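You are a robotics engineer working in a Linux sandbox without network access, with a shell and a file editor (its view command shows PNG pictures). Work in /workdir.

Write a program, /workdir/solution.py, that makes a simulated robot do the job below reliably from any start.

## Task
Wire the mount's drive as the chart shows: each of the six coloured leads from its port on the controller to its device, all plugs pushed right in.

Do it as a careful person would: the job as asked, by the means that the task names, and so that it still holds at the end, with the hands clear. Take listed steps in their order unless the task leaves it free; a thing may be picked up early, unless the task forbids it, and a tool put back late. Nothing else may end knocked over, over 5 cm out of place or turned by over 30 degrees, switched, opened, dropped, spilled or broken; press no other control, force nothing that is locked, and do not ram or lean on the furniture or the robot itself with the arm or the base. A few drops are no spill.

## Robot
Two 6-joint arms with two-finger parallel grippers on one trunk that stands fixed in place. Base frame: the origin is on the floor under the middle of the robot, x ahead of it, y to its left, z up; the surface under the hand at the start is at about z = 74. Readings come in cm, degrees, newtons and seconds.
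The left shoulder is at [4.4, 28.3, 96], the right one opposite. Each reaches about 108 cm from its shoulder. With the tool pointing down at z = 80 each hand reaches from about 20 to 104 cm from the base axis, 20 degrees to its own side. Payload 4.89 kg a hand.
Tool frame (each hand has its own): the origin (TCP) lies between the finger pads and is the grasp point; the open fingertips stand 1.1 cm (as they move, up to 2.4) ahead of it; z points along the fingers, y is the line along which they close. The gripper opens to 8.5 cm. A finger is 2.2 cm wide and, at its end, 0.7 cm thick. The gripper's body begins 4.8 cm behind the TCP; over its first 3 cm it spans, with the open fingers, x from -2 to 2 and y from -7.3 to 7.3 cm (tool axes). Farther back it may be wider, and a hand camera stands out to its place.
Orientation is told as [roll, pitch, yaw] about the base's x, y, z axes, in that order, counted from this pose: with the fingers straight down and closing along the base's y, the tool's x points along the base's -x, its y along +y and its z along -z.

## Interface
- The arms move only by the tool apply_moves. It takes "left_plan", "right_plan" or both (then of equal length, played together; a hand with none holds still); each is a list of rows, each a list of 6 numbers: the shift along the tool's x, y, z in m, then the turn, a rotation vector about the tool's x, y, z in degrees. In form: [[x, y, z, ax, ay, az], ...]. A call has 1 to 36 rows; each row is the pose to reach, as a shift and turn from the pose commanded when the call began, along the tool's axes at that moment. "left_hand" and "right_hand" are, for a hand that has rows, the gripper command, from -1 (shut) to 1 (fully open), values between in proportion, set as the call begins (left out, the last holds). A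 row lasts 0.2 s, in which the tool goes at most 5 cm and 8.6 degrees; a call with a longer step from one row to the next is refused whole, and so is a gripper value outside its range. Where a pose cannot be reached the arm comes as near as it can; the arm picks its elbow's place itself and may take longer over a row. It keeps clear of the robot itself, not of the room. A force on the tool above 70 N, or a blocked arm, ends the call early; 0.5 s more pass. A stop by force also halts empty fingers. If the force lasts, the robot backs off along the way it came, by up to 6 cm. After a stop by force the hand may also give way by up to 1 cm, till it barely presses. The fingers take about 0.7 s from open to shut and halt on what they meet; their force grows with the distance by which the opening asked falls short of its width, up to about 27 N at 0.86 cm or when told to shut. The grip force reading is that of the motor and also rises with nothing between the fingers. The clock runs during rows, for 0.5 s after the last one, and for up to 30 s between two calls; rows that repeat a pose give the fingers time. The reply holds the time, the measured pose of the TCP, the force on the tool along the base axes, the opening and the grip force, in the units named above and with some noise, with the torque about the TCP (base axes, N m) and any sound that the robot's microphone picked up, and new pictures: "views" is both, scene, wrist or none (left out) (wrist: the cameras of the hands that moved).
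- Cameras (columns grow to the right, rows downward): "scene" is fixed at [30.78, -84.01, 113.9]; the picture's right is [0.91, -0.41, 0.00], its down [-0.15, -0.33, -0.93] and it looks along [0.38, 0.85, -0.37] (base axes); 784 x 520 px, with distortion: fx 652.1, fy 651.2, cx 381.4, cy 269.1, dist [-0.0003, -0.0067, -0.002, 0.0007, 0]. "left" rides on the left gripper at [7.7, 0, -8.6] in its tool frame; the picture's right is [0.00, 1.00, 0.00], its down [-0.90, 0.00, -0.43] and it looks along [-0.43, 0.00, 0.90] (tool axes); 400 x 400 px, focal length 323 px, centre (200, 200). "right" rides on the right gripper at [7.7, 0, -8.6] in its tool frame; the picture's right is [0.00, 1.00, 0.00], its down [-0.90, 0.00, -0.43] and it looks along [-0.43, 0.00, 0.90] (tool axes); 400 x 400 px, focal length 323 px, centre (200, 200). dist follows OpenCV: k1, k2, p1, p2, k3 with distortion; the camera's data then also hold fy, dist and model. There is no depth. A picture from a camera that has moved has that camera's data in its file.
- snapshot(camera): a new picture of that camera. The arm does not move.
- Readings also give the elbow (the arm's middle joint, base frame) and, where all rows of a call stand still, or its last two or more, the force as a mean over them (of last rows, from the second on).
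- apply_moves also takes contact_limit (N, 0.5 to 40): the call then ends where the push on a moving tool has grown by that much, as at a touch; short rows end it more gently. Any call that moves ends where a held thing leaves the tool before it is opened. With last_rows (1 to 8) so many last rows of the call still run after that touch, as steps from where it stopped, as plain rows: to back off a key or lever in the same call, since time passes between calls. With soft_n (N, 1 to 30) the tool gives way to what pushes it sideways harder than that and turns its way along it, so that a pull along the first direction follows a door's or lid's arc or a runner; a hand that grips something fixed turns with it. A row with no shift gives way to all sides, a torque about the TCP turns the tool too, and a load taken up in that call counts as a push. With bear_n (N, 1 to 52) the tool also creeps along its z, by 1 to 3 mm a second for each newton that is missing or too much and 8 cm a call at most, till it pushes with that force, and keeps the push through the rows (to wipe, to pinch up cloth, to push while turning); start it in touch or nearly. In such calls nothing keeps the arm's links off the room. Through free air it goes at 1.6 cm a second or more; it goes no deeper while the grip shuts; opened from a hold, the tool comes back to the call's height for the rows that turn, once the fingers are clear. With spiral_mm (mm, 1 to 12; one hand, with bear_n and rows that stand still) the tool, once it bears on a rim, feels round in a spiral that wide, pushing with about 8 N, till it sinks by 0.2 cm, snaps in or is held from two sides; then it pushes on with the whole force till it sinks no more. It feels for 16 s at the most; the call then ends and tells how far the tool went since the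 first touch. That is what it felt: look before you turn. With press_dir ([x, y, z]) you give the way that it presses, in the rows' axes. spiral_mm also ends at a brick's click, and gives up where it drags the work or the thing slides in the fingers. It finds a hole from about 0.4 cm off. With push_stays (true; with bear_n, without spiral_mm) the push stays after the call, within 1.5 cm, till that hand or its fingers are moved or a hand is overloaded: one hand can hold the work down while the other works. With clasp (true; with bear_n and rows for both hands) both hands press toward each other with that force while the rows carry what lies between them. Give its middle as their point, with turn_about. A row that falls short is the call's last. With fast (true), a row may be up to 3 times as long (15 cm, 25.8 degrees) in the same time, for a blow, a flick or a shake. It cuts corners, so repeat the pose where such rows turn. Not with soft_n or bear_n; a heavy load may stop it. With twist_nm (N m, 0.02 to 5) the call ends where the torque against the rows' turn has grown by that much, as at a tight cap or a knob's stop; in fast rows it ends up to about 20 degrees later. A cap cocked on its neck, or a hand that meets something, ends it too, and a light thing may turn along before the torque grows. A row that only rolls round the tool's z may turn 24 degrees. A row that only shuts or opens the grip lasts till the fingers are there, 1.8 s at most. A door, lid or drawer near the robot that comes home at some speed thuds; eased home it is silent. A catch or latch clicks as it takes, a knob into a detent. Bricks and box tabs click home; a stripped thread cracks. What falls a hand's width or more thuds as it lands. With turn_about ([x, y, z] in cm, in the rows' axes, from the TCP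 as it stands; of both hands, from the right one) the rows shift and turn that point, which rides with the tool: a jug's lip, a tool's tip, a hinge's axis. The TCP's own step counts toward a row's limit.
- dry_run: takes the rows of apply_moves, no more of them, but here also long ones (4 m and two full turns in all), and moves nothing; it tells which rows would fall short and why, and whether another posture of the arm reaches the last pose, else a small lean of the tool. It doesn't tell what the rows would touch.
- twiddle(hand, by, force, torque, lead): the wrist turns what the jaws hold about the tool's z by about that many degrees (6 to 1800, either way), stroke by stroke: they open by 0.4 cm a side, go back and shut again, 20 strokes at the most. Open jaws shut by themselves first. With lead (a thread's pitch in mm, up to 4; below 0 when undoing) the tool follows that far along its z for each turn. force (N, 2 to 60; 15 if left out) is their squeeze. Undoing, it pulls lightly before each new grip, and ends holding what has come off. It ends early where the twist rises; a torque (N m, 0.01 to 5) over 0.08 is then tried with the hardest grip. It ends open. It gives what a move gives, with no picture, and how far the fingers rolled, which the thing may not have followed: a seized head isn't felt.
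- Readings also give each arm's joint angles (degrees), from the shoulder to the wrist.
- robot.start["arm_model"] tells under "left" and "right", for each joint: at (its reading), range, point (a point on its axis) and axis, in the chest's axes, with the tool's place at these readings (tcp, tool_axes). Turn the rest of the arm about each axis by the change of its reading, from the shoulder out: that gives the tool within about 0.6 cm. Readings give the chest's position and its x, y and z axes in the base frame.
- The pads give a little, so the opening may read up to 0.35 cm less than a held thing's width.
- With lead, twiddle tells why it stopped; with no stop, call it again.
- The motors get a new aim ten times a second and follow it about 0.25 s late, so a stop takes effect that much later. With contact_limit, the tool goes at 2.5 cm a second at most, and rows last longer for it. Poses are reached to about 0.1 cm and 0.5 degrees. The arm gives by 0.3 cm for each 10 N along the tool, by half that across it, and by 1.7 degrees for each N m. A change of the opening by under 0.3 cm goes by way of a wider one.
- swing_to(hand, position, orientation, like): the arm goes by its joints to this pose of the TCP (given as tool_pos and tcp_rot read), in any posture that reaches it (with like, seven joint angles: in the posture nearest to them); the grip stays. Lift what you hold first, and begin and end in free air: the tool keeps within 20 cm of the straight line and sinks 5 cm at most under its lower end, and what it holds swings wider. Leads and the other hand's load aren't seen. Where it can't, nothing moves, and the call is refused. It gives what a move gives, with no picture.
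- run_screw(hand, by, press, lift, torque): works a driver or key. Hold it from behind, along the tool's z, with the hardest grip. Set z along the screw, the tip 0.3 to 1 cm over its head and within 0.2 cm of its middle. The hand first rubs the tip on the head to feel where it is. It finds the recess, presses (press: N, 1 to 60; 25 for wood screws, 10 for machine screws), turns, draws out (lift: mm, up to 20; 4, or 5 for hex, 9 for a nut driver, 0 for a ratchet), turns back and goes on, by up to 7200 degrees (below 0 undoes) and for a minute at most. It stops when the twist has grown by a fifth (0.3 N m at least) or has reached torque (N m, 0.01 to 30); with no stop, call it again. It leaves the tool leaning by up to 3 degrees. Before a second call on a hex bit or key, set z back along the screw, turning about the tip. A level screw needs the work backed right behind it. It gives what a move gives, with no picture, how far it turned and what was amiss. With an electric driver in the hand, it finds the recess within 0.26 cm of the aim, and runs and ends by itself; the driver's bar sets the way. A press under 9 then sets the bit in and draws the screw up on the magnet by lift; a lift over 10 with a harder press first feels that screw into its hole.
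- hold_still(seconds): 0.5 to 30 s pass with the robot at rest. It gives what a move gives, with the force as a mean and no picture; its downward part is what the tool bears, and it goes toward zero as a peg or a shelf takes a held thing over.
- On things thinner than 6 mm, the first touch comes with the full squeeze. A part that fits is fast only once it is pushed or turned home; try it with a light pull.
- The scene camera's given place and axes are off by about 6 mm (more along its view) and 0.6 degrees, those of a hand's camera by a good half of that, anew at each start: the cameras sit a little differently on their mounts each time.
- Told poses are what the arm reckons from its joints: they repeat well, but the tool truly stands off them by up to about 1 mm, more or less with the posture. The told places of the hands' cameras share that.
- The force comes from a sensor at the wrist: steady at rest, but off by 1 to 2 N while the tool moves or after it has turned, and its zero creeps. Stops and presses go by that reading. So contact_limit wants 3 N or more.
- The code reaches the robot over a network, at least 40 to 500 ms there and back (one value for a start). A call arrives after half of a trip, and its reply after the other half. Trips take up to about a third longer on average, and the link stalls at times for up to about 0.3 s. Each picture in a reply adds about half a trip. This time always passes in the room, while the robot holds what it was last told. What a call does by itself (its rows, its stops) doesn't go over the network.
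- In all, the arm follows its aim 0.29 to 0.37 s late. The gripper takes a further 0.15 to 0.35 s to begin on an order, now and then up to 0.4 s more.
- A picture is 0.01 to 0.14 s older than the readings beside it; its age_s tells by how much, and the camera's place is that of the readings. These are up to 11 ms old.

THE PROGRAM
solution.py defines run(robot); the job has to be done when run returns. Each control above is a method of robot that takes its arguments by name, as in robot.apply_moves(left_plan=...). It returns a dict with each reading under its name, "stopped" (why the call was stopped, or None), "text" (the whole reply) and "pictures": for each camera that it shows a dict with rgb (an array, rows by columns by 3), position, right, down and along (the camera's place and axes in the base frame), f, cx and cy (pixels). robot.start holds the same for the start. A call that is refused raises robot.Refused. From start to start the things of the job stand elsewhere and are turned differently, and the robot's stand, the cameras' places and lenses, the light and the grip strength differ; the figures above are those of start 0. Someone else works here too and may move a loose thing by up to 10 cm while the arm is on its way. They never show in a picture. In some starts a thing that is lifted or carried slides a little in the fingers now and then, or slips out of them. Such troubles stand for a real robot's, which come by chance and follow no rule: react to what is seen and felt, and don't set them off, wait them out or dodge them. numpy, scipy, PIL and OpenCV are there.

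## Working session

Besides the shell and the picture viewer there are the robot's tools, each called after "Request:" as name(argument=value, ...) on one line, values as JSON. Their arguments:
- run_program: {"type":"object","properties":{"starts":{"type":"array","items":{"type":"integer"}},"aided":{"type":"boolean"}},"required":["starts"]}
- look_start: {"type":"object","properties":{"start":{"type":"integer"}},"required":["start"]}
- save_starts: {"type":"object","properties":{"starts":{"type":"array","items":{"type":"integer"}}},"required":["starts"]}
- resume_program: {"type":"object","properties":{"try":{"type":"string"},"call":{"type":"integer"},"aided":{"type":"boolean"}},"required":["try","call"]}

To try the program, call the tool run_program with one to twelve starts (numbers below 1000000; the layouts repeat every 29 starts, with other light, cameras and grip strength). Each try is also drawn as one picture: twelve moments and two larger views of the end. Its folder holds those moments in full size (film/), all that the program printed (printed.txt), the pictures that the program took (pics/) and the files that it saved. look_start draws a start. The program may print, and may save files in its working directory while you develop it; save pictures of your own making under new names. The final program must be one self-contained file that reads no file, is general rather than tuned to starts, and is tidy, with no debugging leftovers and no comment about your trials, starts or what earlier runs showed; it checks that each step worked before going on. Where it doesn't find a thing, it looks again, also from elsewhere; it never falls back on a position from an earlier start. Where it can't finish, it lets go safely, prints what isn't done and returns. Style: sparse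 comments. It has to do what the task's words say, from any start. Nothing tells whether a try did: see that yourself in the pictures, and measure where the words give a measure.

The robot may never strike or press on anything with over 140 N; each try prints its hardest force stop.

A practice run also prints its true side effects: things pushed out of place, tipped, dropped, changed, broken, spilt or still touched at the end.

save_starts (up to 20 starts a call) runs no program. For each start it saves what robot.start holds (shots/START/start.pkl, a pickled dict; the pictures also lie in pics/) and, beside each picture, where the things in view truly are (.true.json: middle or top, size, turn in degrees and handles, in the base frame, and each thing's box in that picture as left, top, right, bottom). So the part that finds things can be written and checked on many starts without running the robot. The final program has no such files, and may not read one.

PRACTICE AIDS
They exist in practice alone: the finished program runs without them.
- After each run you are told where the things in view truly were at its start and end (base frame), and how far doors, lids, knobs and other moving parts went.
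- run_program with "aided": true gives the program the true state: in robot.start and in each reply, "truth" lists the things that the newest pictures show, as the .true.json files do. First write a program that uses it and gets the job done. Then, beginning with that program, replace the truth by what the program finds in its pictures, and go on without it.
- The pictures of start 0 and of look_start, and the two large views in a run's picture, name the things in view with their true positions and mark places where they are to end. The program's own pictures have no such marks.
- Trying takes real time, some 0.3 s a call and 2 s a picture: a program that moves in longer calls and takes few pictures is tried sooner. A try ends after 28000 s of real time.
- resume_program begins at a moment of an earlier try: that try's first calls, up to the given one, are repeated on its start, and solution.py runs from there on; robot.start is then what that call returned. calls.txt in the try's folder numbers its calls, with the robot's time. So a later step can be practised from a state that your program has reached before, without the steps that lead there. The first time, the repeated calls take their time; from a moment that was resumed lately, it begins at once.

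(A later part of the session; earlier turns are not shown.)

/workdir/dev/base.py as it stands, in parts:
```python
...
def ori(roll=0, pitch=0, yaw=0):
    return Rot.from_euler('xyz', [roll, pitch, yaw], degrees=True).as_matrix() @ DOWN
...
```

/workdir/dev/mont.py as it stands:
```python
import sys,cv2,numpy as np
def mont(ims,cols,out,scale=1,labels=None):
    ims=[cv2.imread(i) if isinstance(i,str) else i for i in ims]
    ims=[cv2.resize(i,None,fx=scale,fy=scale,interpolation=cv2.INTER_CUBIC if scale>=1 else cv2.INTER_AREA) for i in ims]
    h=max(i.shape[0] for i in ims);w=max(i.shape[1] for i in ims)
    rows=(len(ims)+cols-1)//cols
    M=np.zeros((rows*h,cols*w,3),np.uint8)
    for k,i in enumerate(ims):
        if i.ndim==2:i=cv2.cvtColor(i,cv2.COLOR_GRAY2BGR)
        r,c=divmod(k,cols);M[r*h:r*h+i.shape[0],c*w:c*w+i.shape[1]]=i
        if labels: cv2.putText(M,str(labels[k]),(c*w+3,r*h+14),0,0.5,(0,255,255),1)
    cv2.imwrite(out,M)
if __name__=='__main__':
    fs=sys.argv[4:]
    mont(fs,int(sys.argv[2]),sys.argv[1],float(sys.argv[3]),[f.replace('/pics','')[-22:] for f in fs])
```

Request:
run_program(starts=[0,29,58])

```text
start 0: the program ran to its end; ended at 68 s after 29 calls; force stops 0; side effects: none; picture: runs/005_start0/film.png
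truly, at the start (base frame, cm): red lead middle [54.8, 16.8, 74.3]; red plug middle [66.2, 14.4, 74.7], turned -118.0 degrees; red plug middle [63.2, 8.7, 74.7], turned -118.0 degrees; yellow lead middle [62.4, 20.3, 74.3]; yellow plug middle [71.6, 22.5, 74.7], turned -66.0 degrees; yellow plug middle [74.3, 16.7, 74.7], turned -66.0 degrees; blue lead middle [63.0, -11.8, 74.4]; blue plug middle [74.1, -6.7, 74.7], turned -79.0 degrees; blue plug middle [74.5, -13.0, 74.7], turned -82.0 degrees; green lead middle [62.3, 2.8, 74.3]; green plug middle [74.1, 4.7, 74.7], turned -97.0 degrees; green plug middle [73.4, -1.7, 74.7], turned -97.0 degrees; white lead middle [53.5, -40.9, 74.3]; white plug middle [61.2, -32.0, 74.7], turned -57.0 degrees; white plug middle [64.7, -37.4, 74.7], turned -57.0 degrees; purple lead middle [58.1, -17.9, 74.4]
truly, at the end (base frame, cm): red lead middle [54.8, 16.8, 74.3]; yellow lead middle [62.4, 20.3, 74.3]; yellow plug middle [71.6, 22.5, 74.7], turned -66.0 degrees; yellow plug middle [74.3, 16.7, 74.7], turned -66.0 degrees; blue lead middle [63.0, -11.8, 74.4]; blue plug middle [74.1, -6.7, 74.7], turned -79.0 degrees; blue plug middle [74.5, -13.0, 74.7], turned -82.0 degrees; green lead middle [62.3, 2.8, 74.3]; green plug middle [74.1, 4.7, 74.7], turned -97.0 degrees; green plug middle [73.4, -1.7, 74.7], turned -97.0 degrees; white lead middle [53.5, -40.9, 74.3]; white plug middle [61.2, -32.0, 74.7], turned -57.0 degrees; white plug middle [64.7, -37.4, 74.7], turned -57.0 degrees; purple lead middle [58.1, -17.9, 74.4]; purple plug middle [70.0, -18.1, 74.7], turned -104.0 degrees; purple plug middle [68.3, -24.1, 74.7], turned -107.0 degrees
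1, 0.1] F [-0.6, -0.6, -1.5] T [0.05, -0.21, -0.01] o 8.51 0.2 None {}
front right 44.5 [73.97, -32.02, 82.97] [0.1, -35.0, -0.1] F [0.9, -0.9, 0.6] T [0.1, 0.12, 0.04] o 8.51 0.2 None {}
front left 46.5 [73.95, -2.0, 82.95] [0.5, -34.8, -0.3] F [-0.8, 0.0, -1.2] T [-0.01, -0.2, -0.02] o 8.51 0.1 None {}
front right 46.5 [74.06, -37.97, 83.0] [0.1, -35.0, 0.0] F [1.3, -1.2, 0.3] T [0.14, 0.12, 0.06] o 8.51 0.0 None {}
top left 49.1 [76.03, -1.96, 88.0] [-0.3, -0.2, 0.0] F [0.0, -0.3, -0.1] T [0.03, 0.01, -0.03] o 8.51 0.0 None {}
top right 49.1 [75.99, -38.04, 87.98] [-0.1, 0.0, 0.1] F [0.3, 0.2, 0.0] T [-0.02, 0.04, 0.0] o 8.51 0.0 None {}
top left 51.2 [75.97, 8.05, 88.05] [0.2, 0.0, -0.1] F [0.4, 0.2, -0.2] T [-0.02, 0.04, -0.01] o 8.51 0.0 None {}
top right 51.2 [75.99, -27.93, 88.02] [-0.1, 0.0, 0.1] F [0.6, 0.3, 0.3] T [-0.04, 0.09, 0.01] o 8.51 0.0 None {}
top left 53.4 [75.96, 18.0, 87.97] [0.2, 0.0, -0.1] F [-0.5, -0.3, 0.0] T [0.04, -0.07, -0.02] o 8.51 0.1 None {}
top right 53.4 [76.04, -17.99, 88.01] [-0.1, 0.0, 0.1] F [0.2, -0.4, 0.2] T [0.04, 0.03, -0.01] o 8.51 0.1 None {}
top left 55.6 [75.97, 28.01, 87.97] [-0.2, 0.1, 0.2] F [-0.6, -0.6, 0.5] T [0.1, -0.08, 0.0] o 8.51 0.1 None {}
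top right 55.6 [76.09, -8.01, 87.97] [0.2, -0.1, -0.5] F [0.3, 0.0, -0.3] T [0.0, 0.02, -0.01] o 8.51 0.0 None {}
fing left 59.4 [55.03, 37.94, 89.98] [-0.2, 0.1, 0.2] F [-0.2, 0.0, -0.4] T [0.02, -0.04, -0.01] o 8.51 0.1 None {}
fing right 59.4 [50.04, -28.12, 90.08] [-0.1, 0.2, 0.1] F [0.3, 0.3, 0.1] T [-0.04, 0.05, 0.01] o 8.51 0.0 None {}
fing left 61.6 [54.99, 38.03, 90.02] [0.3, -0.1, -0.3] F [-0.3, 0.1, -0.2] T [-0.01, -0.05, -0.02] o 5.51 0.0 None {}
fing right 61.6 [50.09, -28.03, 90.07] [-0.1, 0.1, 0.1] F [0.4, 0.0, -0.1] T [-0.01, 0.05, 0.01] o 5.51 0.1 None {}
fing left 63.8 [55.0, 38.04, 90.02] [-0.2, 0.1, 0.2] F [-0.5, 0.1, 0.0] T [0.0, -0.09, 0.0] o 3.04 0.1 None {}
fing right 63.8 [49.96, -27.97, 89.98] [0.3, -0.1, 0.1] F [0.3, -0.1, 0.0] T [0.01, 0.03, 0.01] o 3.0 0.0 None {}
fing left 66.0 [54.96, 37.97, 89.99] [-0.2, 0.1, 0.2] F [-0.4, -0.1, 0.2] T [0.01, -0.04, -0.02] o 1.65 0.0 None {}
fing right 66.0 [49.96, -27.96, 89.98] [-0.1, 0.1, 0.1] F [0.4, -0.2, 0.4] T [0.03, 0.06, 0.02] o 1.58 0.1 None {}
fing left 68.2 [55.04, 37.99, 90.04] [0.3, -0.2, -0.3] F [0.1, -0.1, 0.0] T [0.02, 0.02, -0.03] o 0.0 20.2 None {}
fing right 68.2 [50.0, -28.07, 89.97] [-0.1, 0.1, 0.1] F [0.2, 0.1, -0.2] T [-0.02, 0.01, 0.0] o 0.0 20.5 None {}
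110.48125171661377

start 29: the program ran to its end; ended at 73 s after 29 calls; force stops 0; side effects: none; picture: runs/005_start29/film.png
truly, at the start (base frame, cm): red lead middle [54.8, 16.8, 74.3]; red plug middle [66.2, 14.4, 74.7], turned -118.0 degrees; red plug middle [63.2, 8.7, 74.7], turned -118.0 degrees; yellow lead middle [62.4, 20.3, 74.3]; yellow plug middle [71.6, 22.5, 74.7], turned -66.0 degrees; yellow plug middle [74.3, 16.7, 74.7], turned -66.0 degrees; blue lead middle [63.0, -11.8, 74.4]; blue plug middle [74.1, -6.7, 74.7], turned -79.0 degrees; blue plug middle [74.5, -13.0, 74.7], turned -82.0 degrees; green lead middle [62.3, 2.8, 74.3]; green plug middle [74.1, 4.7, 74.7], turned -97.0 degrees; green plug middle [73.4, -1.7, 74.7], turned -97.0 degrees; white lead middle [53.5, -40.9, 74.3]; white plug middle [61.2, -32.0, 74.7], turned -57.0 degrees; white plug middle [64.7, -37.4, 74.7], turned -57.0 degrees; purple lead middle [58.1, -17.9, 74.4]
truly, at the end (base frame, cm): red lead middle [54.8, 16.8, 74.3]; red plug middle [66.2, 14.4, 74.7], turned -118.0 degrees; yellow lead middle [62.4, 20.3, 74.3]; yellow plug middle [71.6, 22.5, 74.7], turned -66.0 degrees; yellow plug middle [74.3, 16.7, 74.7], turned -66.0 degrees; blue lead middle [63.0, -11.8, 74.4]; blue plug middle [74.1, -6.7, 74.7], turned -79.0 degrees; green lead middle [62.3, 2.8, 74.3]; green plug middle [74.1, 4.7, 74.7], turned -97.0 degrees; green plug middle [73.4, -1.7, 74.7], turned -97.0 degrees; white lead middle [53.5, -40.9, 74.3]; white plug middle [61.2, -32.0, 74.7], turned -57.0 degrees; white plug middle [64.7, -37.4, 74.7], turned -57.0 degrees; purple lead middle [58.1, -17.9, 74.4]
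 F [0.5, 0.6, -1.3] T [-0.08, -0.03, -0.1] o 8.53 0.1 None {}
front right 47.4 [73.98, -32.03, 83.01] [-0.1, -34.9, 0.2] F [-0.1, 1.0, -1.3] T [-0.23, -0.1, -0.08] o 8.53 0.1 None {}
front left 49.5 [74.01, -2.02, 82.92] [0.0, -34.9, 0.2] F [1.4, 0.2, -1.0] T [-0.02, 0.08, -0.04] o 8.53 0.1 None {}
front right 49.5 [74.06, -37.92, 83.01] [-0.1, -34.9, 0.2] F [0.3, 1.3, -1.4] T [-0.26, -0.07, -0.11] o 8.53 0.0 None {}
top left 52.3 [75.98, -1.98, 88.05] [-0.1, -0.2, -0.1] F [-0.1, -0.3, -0.3] T [0.03, -0.02, -0.01] o 8.53 0.1 None {}
top right 52.3 [76.0, -38.09, 87.92] [0.1, 0.0, 0.1] F [0.5, 0.0, -0.6] T [-0.01, 0.08, 0.01] o 8.53 0.0 None {}
top left 54.6 [76.01, 7.99, 88.04] [0.2, 0.3, -0.3] F [-0.1, -0.9, 0.2] T [0.12, -0.02, -0.01] o 8.53 0.0 None {}
top right 54.6 [76.03, -27.97, 88.08] [0.1, 0.0, 0.1] F [-0.3, 0.5, -0.4] T [-0.07, -0.05, 0.0] o 8.53 0.2 None {}
top left 57.0 [75.98, 17.99, 87.98] [-0.2, 0.1, 0.2] F [0.1, -0.3, 0.1] T [0.02, 0.02, -0.01] o 8.53 0.1 None {}
top right 57.0 [76.09, -17.98, 88.01] [0.1, 0.0, -0.5] F [-0.1, 0.4, -0.4] T [-0.04, 0.0, 0.01] o 8.53 0.0 None {}
top left 59.3 [76.03, 28.04, 88.02] [0.3, -0.3, -0.3] F [-0.5, -0.5, 0.1] T [0.04, -0.07, 0.0] o 8.53 0.1 None {}
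top right 59.3 [75.98, -8.02, 87.95] [-0.1, 0.0, 0.0] F [-0.3, 0.7, -0.4] T [-0.09, -0.04, 0.0] o 8.53 0.1 None {}
fing left 63.3 [54.93, 37.9, 89.99] [-0.1, 0.1, 0.2] F [0.0, -0.1, -0.1] T [0.0, -0.01, -0.01] o 8.53 0.1 None {}
fing right 63.3 [49.99, -28.07, 89.96] [-0.1, 0.0, 0.0] F [-0.6, 0.6, -0.7] T [-0.07, -0.09, 0.01] o 8.53 0.0 None {}
fing left 65.7 [55.03, 38.0, 90.0] [-0.1, 0.1, 0.2] F [0.2, -0.4, -0.1] T [0.04, 0.01, -0.01] o 5.52 0.1 None {}
fing right 65.7 [50.01, -28.05, 90.07] [-0.1, 0.0, 0.0] F [0.0, 0.0, -0.7] T [-0.02, -0.01, 0.01] o 5.52 0.0 None {}
fing left 68.0 [55.03, 38.0, 90.01] [-0.1, 0.1, -0.3] F [0.2, -0.7, 0.1] T [0.09, 0.03, 0.0] o 3.04 0.1 None {}
fing right 68.0 [50.08, -27.95, 89.97] [-0.1, 0.0, 0.0] F [0.1, 0.7, 0.0] T [-0.1, 0.01, 0.0] o 3.01 0.0 None {}
fing left 70.4 [55.0, 38.0, 90.01] [0.0, -0.4, 0.2] F [0.3, -0.2, 0.4] T [0.0, 0.05, -0.01] o 1.64 0.1 None {}
fing right 70.4 [49.96, -27.99, 89.97] [0.4, 0.1, 0.0] F [-0.2, 0.4, 0.0] T [-0.06, -0.04, 0.02] o 1.61 0.0 None {}
fing left 72.7 [55.01, 38.0, 90.01] [-0.1, 0.1, 0.2] F [0.1, -0.6, 0.0] T [0.06, 0.0, -0.02] o 0.0 28.5 None {}
fing right 72.7 [49.98, -28.09, 90.08] [-0.1, 0.0, 0.0] F [-0.4, 0.3, -0.2] T [-0.04, -0.06, 0.0] o 0.0 29.2 None {}
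115.81785464286804

start 58: the program ran to its end; ended at 86 s after 29 calls; force stops 0; side effects: none; picture: runs/005_start58/film.png
truly, at the start (base frame, cm): red lead middle [54.8, 16.8, 74.3]; red plug middle [66.2, 14.3, 74.7], turned -118.0 degrees; red plug middle [63.2, 8.7, 74.7], turned -118.0 degrees; yellow lead middle [62.4, 20.3, 74.3]; yellow plug middle [71.7, 22.5, 74.7], turned -66.0 degrees; yellow plug middle [74.3, 16.7, 74.7], turned -66.0 degrees; blue lead middle [63.0, -11.8, 74.4]; blue plug middle [74.1, -6.8, 74.7], turned -79.0 degrees; blue plug middle [74.5, -13.1, 74.7], turned -82.0 degrees; green lead middle [62.3, 2.8, 74.3]; green plug middle [74.1, 4.6, 74.7], turned -97.0 degrees; green plug middle [73.4, -1.7, 74.7], turned -97.0 degrees; white lead middle [53.5, -40.9, 74.3]; white plug middle [61.2, -32.1, 74.7], turned -57.0 degrees; white plug middle [64.7, -37.4, 74.7], turned -57.0 degrees; purple lead middle [58.1, -17.9, 74.4]
truly, at the end (base frame, cm): red lead middle [54.8, 16.8, 74.3]; red plug middle [66.2, 14.3, 74.7], turned -118.0 degrees; red plug middle [63.2, 8.7, 74.7], turned -118.0 degrees; yellow lead middle [62.4, 20.3, 74.3]; yellow plug middle [71.7, 22.5, 74.7], turned -66.0 degrees; yellow plug middle [74.3, 16.7, 74.7], turned -66.0 degrees; blue lead middle [63.0, -11.8, 74.4]; blue plug middle [74.1, -6.8, 74.7], turned -79.0 degrees; blue plug middle [74.5, -13.1, 74.7], turned -82.0 degrees; green lead middle [62.3, 2.8, 74.3]; green plug middle [74.1, 4.6, 74.7], turned -97.0 degrees; green plug middle [73.4, -1.7, 74.7], turned -97.0 degrees; white lead middle [53.5, -40.9, 74.3]; white plug middle [61.2, -32.1, 74.7], turned -57.0 degrees; white plug middle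 [64.7, -37.4, 74.7], turned -57.0 degrees; purple lead middle [58.1, -17.9, 74.4]
] F [1.8, 0.9, 1.8] T [-0.14, 0.43, -0.05] o 8.52 0.1 None {}
front right 55.5 [74.0, -31.98, 82.95] [0.3, -34.7, -0.2] F [-1.0, 2.5, -0.7] T [-0.24, -0.17, -0.18] o 8.52 0.1 None {}
front left 58.0 [73.95, -2.02, 83.04] [0.3, -35.1, -0.1] F [2.0, 0.4, 1.8] T [-0.06, 0.44, -0.03] o 8.52 0.1 None {}
front right 58.0 [74.01, -37.98, 83.02] [0.1, -35.2, -0.2] F [-0.8, 1.8, -0.3] T [-0.13, -0.1, -0.13] o 8.52 0.0 None {}
top left 61.2 [76.06, -1.94, 88.02] [-0.2, 0.1, -0.1] F [0.3, -0.9, -0.7] T [0.13, 0.05, -0.02] o 8.52 0.0 None {}
top right 61.2 [76.06, -37.96, 88.01] [0.1, 0.0, -0.1] F [-0.1, 0.2, -0.1] T [-0.02, -0.03, -0.01] o 8.52 0.1 None {}
top left 64.0 [76.0, 7.99, 87.99] [-0.2, 0.1, -0.1] F [-0.2, -0.8, 0.1] T [0.11, -0.01, -0.02] o 8.52 0.0 None {}
top right 64.0 [75.93, -28.0, 87.94] [-0.2, 0.1, 0.2] F [-0.4, 0.2, 0.3] T [-0.02, -0.05, 0.01] o 8.52 0.0 None {}
top left 66.8 [76.02, 18.03, 87.97] [0.2, -0.1, -0.1] F [-0.4, -0.5, -0.3] T [0.07, -0.06, -0.01] o 8.52 0.1 None {}
top right 66.8 [75.91, -18.01, 87.99] [0.1, 0.0, 0.1] F [0.0, 0.0, -0.1] T [0.0, -0.01, 0.0] o 8.52 0.1 None {}
top left 69.7 [75.92, 27.97, 87.99] [0.0, -0.1, -0.1] F [0.2, -0.6, 0.1] T [0.08, 0.05, 0.0] o 8.52 0.1 None {}
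top right 69.7 [76.09, -7.98, 88.01] [-0.2, 0.0, -0.2] F [-0.1, 0.9, 0.4] T [-0.1, -0.02, 0.01] o 8.52 0.0 None {}
fing left 74.1 [54.94, 37.88, 90.06] [0.0, 0.2, 0.4] F [0.0, -0.3, 0.4] T [0.04, -0.01, -0.02] o 8.52 0.1 None {}
fing right 74.1 [50.02, -28.03, 89.94] [0.3, 0.1, 0.3] F [0.5, 1.1, -0.2] T [-0.13, 0.07, -0.01] o 8.52 0.0 None {}
fing left 76.9 [55.0, 38.02, 90.05] [0.0, 0.1, -0.1] F [0.3, -0.3, 0.1] T [0.04, 0.04, 0.0] o 5.52 0.1 None {}
fing right 76.9 [50.03, -28.05, 89.99] [-0.3, -0.3, -0.1] F [0.3, 0.8, 0.0] T [-0.08, 0.04, 0.01] o 5.52 0.1 None {}
fing left 79.8 [54.98, 37.99, 89.99] [0.0, 0.1, -0.1] F [0.0, -0.2, -0.4] T [0.03, 0.01, 0.0] o 3.04 0.1 None {}
fing right 79.8 [49.96, -28.05, 89.99] [-0.2, 0.2, -0.1] F [0.4, 0.6, -0.6] T [-0.06, 0.06, 0.01] o 3.0 0.0 None {}
fing left 82.5 [55.09, 37.99, 89.96] [-0.1, -0.3, -0.1] F [0.3, -0.3, 0.2] T [0.03, 0.06, 0.0] o 1.63 0.1 None {}
fing right 82.5 [50.02, -27.94, 90.01] [0.3, 0.1, -0.1] F [0.0, 1.2, 0.1] T [-0.16, 0.01, 0.0] o 1.6 0.0 None {}
fing left 85.3 [54.99, 38.0, 89.98] [0.0, 0.1, 0.4] F [0.5, -0.2, -0.2] T [0.01, 0.09, -0.02] o 0.0 16.7 None {}
fing right 85.3 [50.02, -28.01, 89.98] [0.3, 0.1, -0.1] F [0.5, 0.5, -0.4] T [-0.04, 0.07, 0.0] o 0.0 17.3 None {}
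125.16089248657227
```

```bash
cd /workdir; cat > dev/lg.py <<'E'
import pickle,cv2,numpy as np,sys
sys.path.insert(0,'/workdir/dev')
from mont import mont
np.set_printoptions(precision=3,suppress=True,linewidth=200)
def load(run): return pickle.load(open(f'/workdir/runs/{run}/log.pkl','rb'))
def bgr(p): return np.ascontiguousarray(p['rgb'][:,:,::-1])
E
python3 - <<'E'
import sys; sys.path.insert(0,'dev')
from lg import *
L=load('005_start29')
mont([bgr(r['pictures'][h]) for h in ('left','right') for t,r in L if t=='cal']+[bgr(r['pictures']['right']) for t,r in L if t=='fing'][3:],6,'v/a.png',0.7)
E
```

```text
(no output)
```

View /workdir/v/a.png

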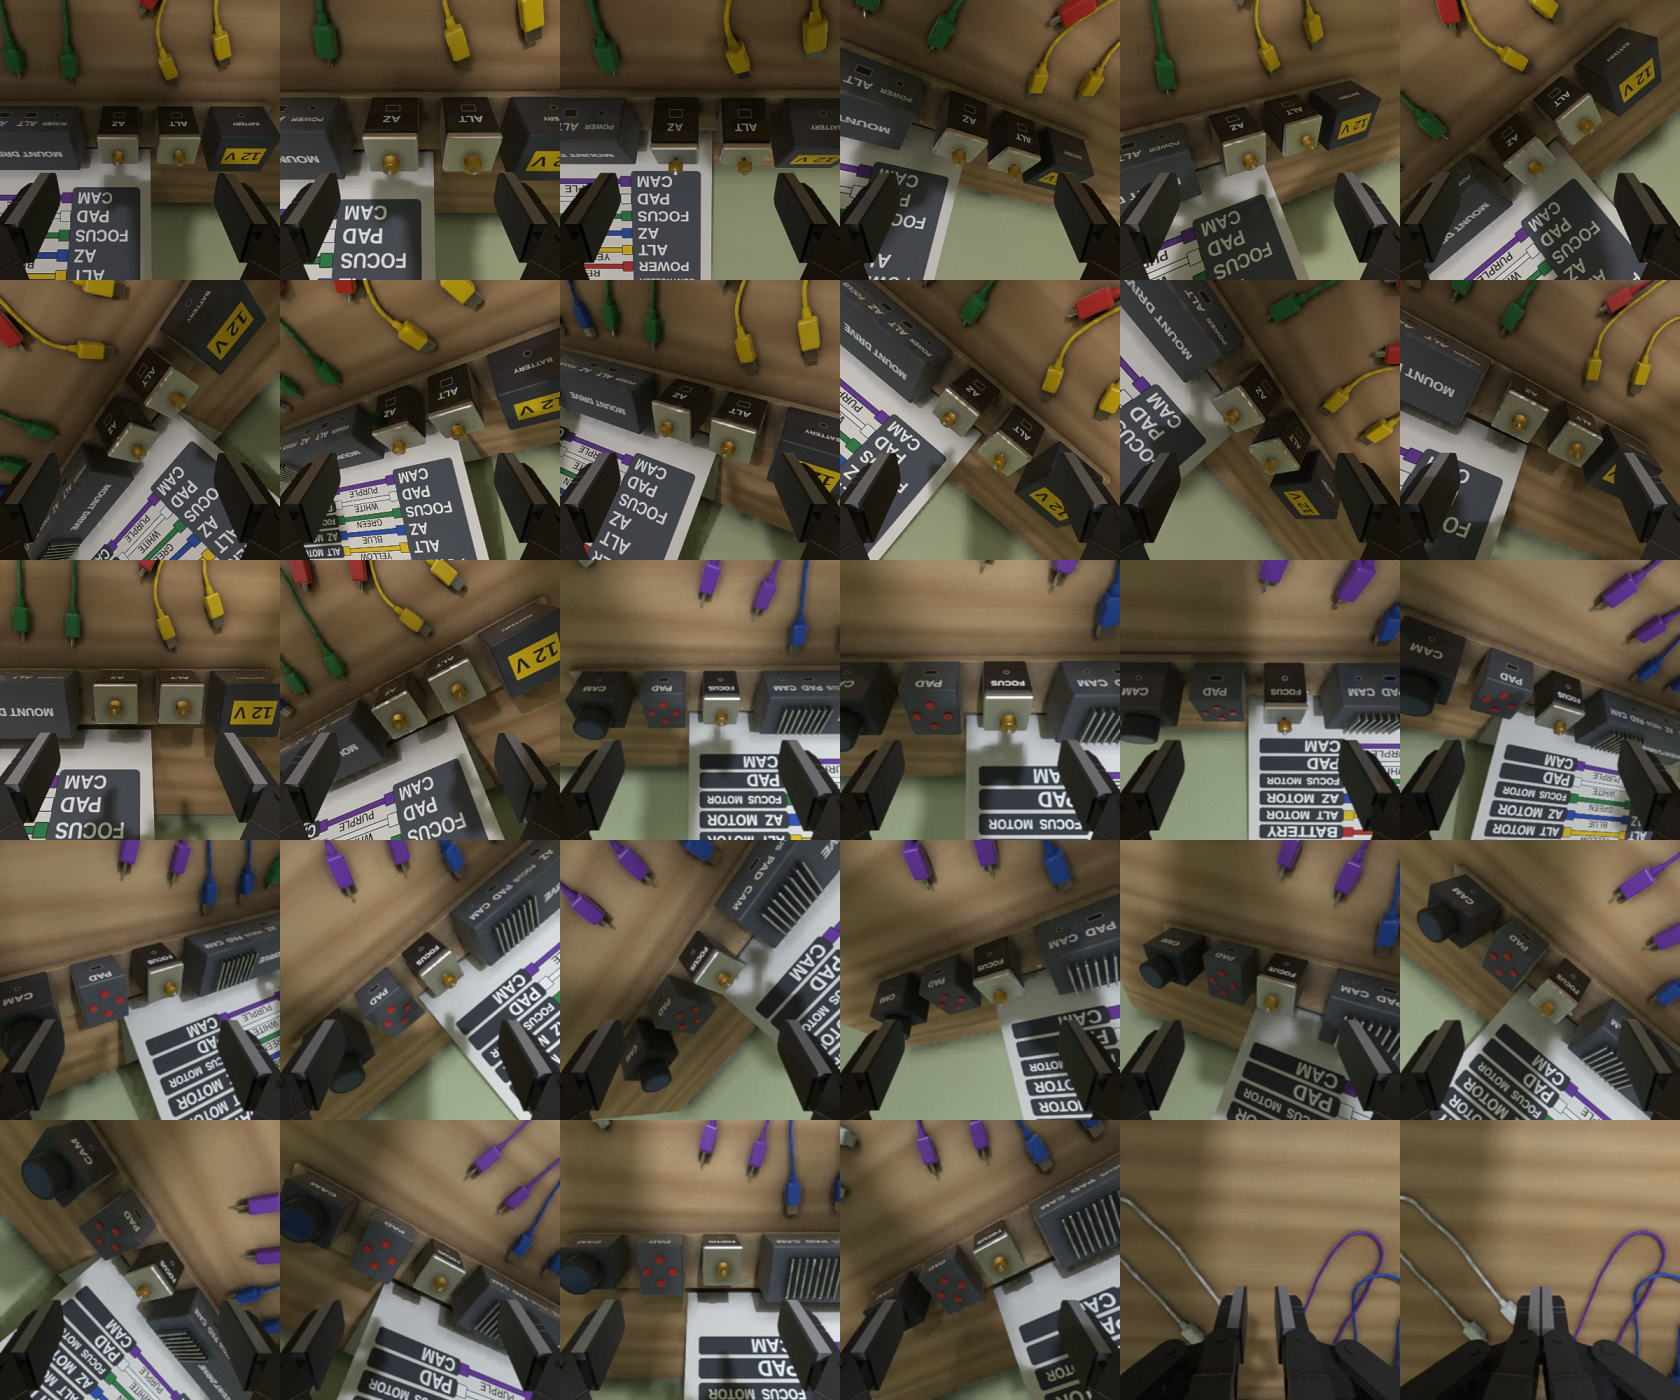

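```bash
cd /workdir; cat > dev/cal.py <<'E'
from lg import *
from base import *
from scipy.optimize import least_squares
import itertools,time
def told(p): return np.array(p['position']),np.array([p['right'],p['down'],p['along']]).T
def ortho(R): u,_,v=np.linalg.svd(R); return u@v
def feats(p):
    g=cv2.cvtColor(p['rgb'],cv2.COLOR_RGB2GRAY)
    g=(255*(g/255.)**0.6).astype(np.uint8)
    m=np.full(g.shape,255,np.uint8); m[230:,:105]=0; m[230:,295:]=0; m[375:]=0
    k,d=cv2.SIFT_create(600,3,0.02,10,1.6,True).detectAndCompute(g,m)
    uv=np.array([q.pt for q in k])
    d=np.sqrt(d/d.sum(1,keepdims=True))
    return np.c_[(uv+.5-200)/p['f'],np.ones(len(uv))],d,np.array([q.size for q in k])
def calib(P,withf=False,verbose=True):
    F=[feats(p) for p in P]
    C=np.array([told(p)[0] for p in P]);R=np.array([ortho(told(p)[1]) for p in P])
    I=[];J=[];A=[];B=[];S=[]
    for i,j in itertools.combinations(range(len(P)),2):
        s=F[i][1]@F[j][1].T
        a=np.arange(len(s));b=s.argmax(1)
        ok=(s.argmax(0)[b]==a)&(s[a,b]>0.93)
        I+= [i]*ok.sum();J+=[j]*ok.sum();A.append(F[i][0][a[ok]]);B.append(F[j][0][b[ok]]);S.append(F[i][2][a[ok]]+F[j][2][b[ok]])
    I=np.array(I);J=np.array(J);A=np.vstack(A);B=np.vstack(B);S=np.concatenate(S)/2
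    def res(x,k):
        c=C+R@x[:3];r=R@Rot.from_rotvec(x[3:6],degrees=True).as_matrix()
        sc=np.array([1+x[6],1+x[6],1]) if withf else 1
        a=np.einsum('nij,nj->ni',r[I[k]],A[k]*sc);b=np.einsum('nij,nj->ni',r[J[k]],B[k]*sc)
        t=c[J[k]]-c[I[k]]
        na=np.cross(t,a);nb=np.cross(t,b)
        return 323*(na*b).sum(1)/np.sqrt((na**2).sum(1)+(nb**2).sum(1))/np.hypot(1,S[k]/8)
    x=np.zeros(7 if withf else 6);al=np.arange(len(I))
    for gate,sc in((8,2),(2,.5),(1,.25)):
        k=al[abs(res(x,al))<gate]
        o=least_squares(res,x,args=(k,),loss='cauchy',f_scale=sc);x=o.x
    if verbose:print('n',len(k),len(al),'med',np.median(abs(o.fun)).round(3),'x',x)
    return x
def campose(p,x):
    c,R=told(p);R=ortho(R)
    return c+R@x[:3],R@Rot.from_rotvec(x[3:6],degrees=True).as_matrix()
if __name__=='__main__':
  out={}
  for run in ('005_start0','005_start29','005_start58'):
    L=load(run)
    for h in ('left','right'):
        P=[r['pictures'][h] for t,r in L if t=='cal']
        print(run,h)
        t0=time.time()
        out[run,h]=calib(P);calib(P,True);calib(P[::2]);calib(P[1::2])
        calib([r['pictures'][h] for t,r in L if t!='fing'])
        o=np.array([np.r_[ori(*r[h+'_tcp_rot']).T@(r['pictures'][h]['position']-r[h+'_tool_pos']),Rot.from_matrix(CAM_R.T@ori(*r[h+'_tcp_rot']).T@told(r['pictures'][h])[1]).as_rotvec(degrees=True)] for t,r in L])
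        print(' told',o.mean(0),o.std(0))
  pickle.dump(out,open('/workdir/dev/cal5.pkl','wb'))
E
cd dev; python3 cal.py
```

```text
005_start0 left
n 4135 5603 med 0.127 x [-0.097  0.112  0.588  0.1   -0.313  0.112]
n 4121 5603 med 0.122 x [-0.125  0.116  0.661  0.106 -0.267  0.07   0.006]
n 1294 1610 med 0.122 x [-0.059 -0.013 -0.038 -0.095 -0.39   0.094]
n 587 936 med 0.162 x [ 0.049  0.128  0.63   0.121 -0.546  0.278]
n 6248 9388 med 0.162 x [-0.038 -0.024  0.708 -0.125 -0.425  0.269]
 told [ 7.646  0.109 -8.575 -0.058  0.01  -0.061] [0.038 0.021 0.02  0.032 0.048 0.02 ]
005_start0 right
n 4720 6246 med 0.143 x [ 0.159  0.296 -0.715 -0.113  0.202 -0.611]
n 4721 6246 med 0.143 x [ 0.152  0.279 -0.797 -0.142  0.211 -0.636 -0.006]
n 1298 1639 med 0.22 x [-0.114 -0.085 -1.282 -0.673  0.639 -0.42 ]
n 789 1107 med 0.152 x [ 0.166  0.29  -0.687 -0.129  0.195 -0.695]
n 7533 10694 med 0.157 x [ 0.204  0.276 -0.781 -0.149  0.122 -0.38 ]
 told [ 7.717 -0.112 -8.652 -0.053  0.016 -0.057] [0.042 0.025 0.029 0.042 0.047 0.027]
005_start29 left
n 4102 5856 med 0.112 x [ 0.124  0.204 -0.154 -0.199  0.164  0.082]
n 4098 5856 med 0.11 x [ 0.117  0.229 -0.07  -0.156  0.178  0.076  0.005]
n 1206 1587 med 0.121 x [-0.008  0.013 -0.41  -0.512  0.354  0.055]
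n 651 1052 med 0.122 x [ 0.148  0.185 -0.192 -0.218  0.123  0.008]
n 6161 10086 med 0.119 x [ 0.125  0.157 -0.197 -0.283  0.161 -0.002]
 told [ 7.661  0.087 -8.579 -0.049 -0.012  0.043] [0.029 0.021 0.024 0.03  0.032 0.024]
005_start29 right
n 4242 5808 med 0.15 x [-0.03  -0.084 -0.309  0.329 -0.206 -0.067]
n 4242 5808 med 0.15 x [-0.029 -0.078 -0.265  0.342 -0.208 -0.065  0.003]
n 1147 1430 med 0.159 x [-0.04  -0.343 -0.604 -0.088 -0.179  0.006]
n 766 1103 med 0.124 x [ 0.058 -0.016 -0.401  0.467 -0.356  0.021]
n 6539 10317 med 0.151 x [-0.03  -0.093 -0.281  0.318 -0.208 -0.024]
 told [ 7.708 -0.088 -8.641 -0.026 -0.011  0.031] [0.031 0.025 0.022 0.028 0.033 0.025]
005_start58 left
n 5666 7705 med 0.125 x [-0.288  0.523 -0.288 -0.374 -0.003 -0.136]
n 5670 7705 med 0.119 x [-0.299  0.552 -0.17  -0.331  0.011 -0.156  0.01 ]
n 1601 2039 med 0.118 x [-0.267  0.506 -0.188 -0.39  -0.047 -0.163]
n 938 1414 med 0.233 x [-0.024  0.451 -0.319 -0.508 -0.455  0.199]
n 8683 14298 med 0.128 x [-0.295  0.53  -0.262 -0.364  0.011 -0.187]
 told [ 7.774  0.068 -8.508  0.002  0.068 -0.03 ] [0.03  0.022 0.02  0.047 0.033 0.031]
005_start58 right
n 4397 5915 med 0.143 x [-0.168  0.039 -0.502  0.083  0.086 -0.302]
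n 4405 5915 med 0.143 x [-0.172  0.032 -0.524  0.071  0.093 -0.311 -0.001]
n 1230 1531 med 0.134 x [-0.138  0.028 -0.213  0.038  0.032 -0.271]
n 760 1057 med 0.159 x [ 0.025  0.091 -0.701  0.195 -0.21  -0.222]
n 6842 10492 med 0.146 x [-0.167  0.017 -0.344  0.049  0.088 -0.255]
 told [ 7.732 -0.062 -8.637 -0.009  0.066 -0.021] [0.026 0.022 0.023 0.036 0.037 0.035]
```

```bash
cd /workdir; python3 - <<'E'
import sys; sys.path.insert(0,'dev')
from lg import *
ims=[]
for run,h in (('005_start0','left'),('005_start58','right')):
    L=load(run)
    ims.append([(255*(bgr(r['pictures'][h])[210:]/255.)**.7).astype(np.uint8) for t,r in L if t=='fing'])
mont([ims[j][i] for i in (0,1,3,4) for j in (0,1)],2,'v/a.png',2)
E
```

```text
(no output)
```

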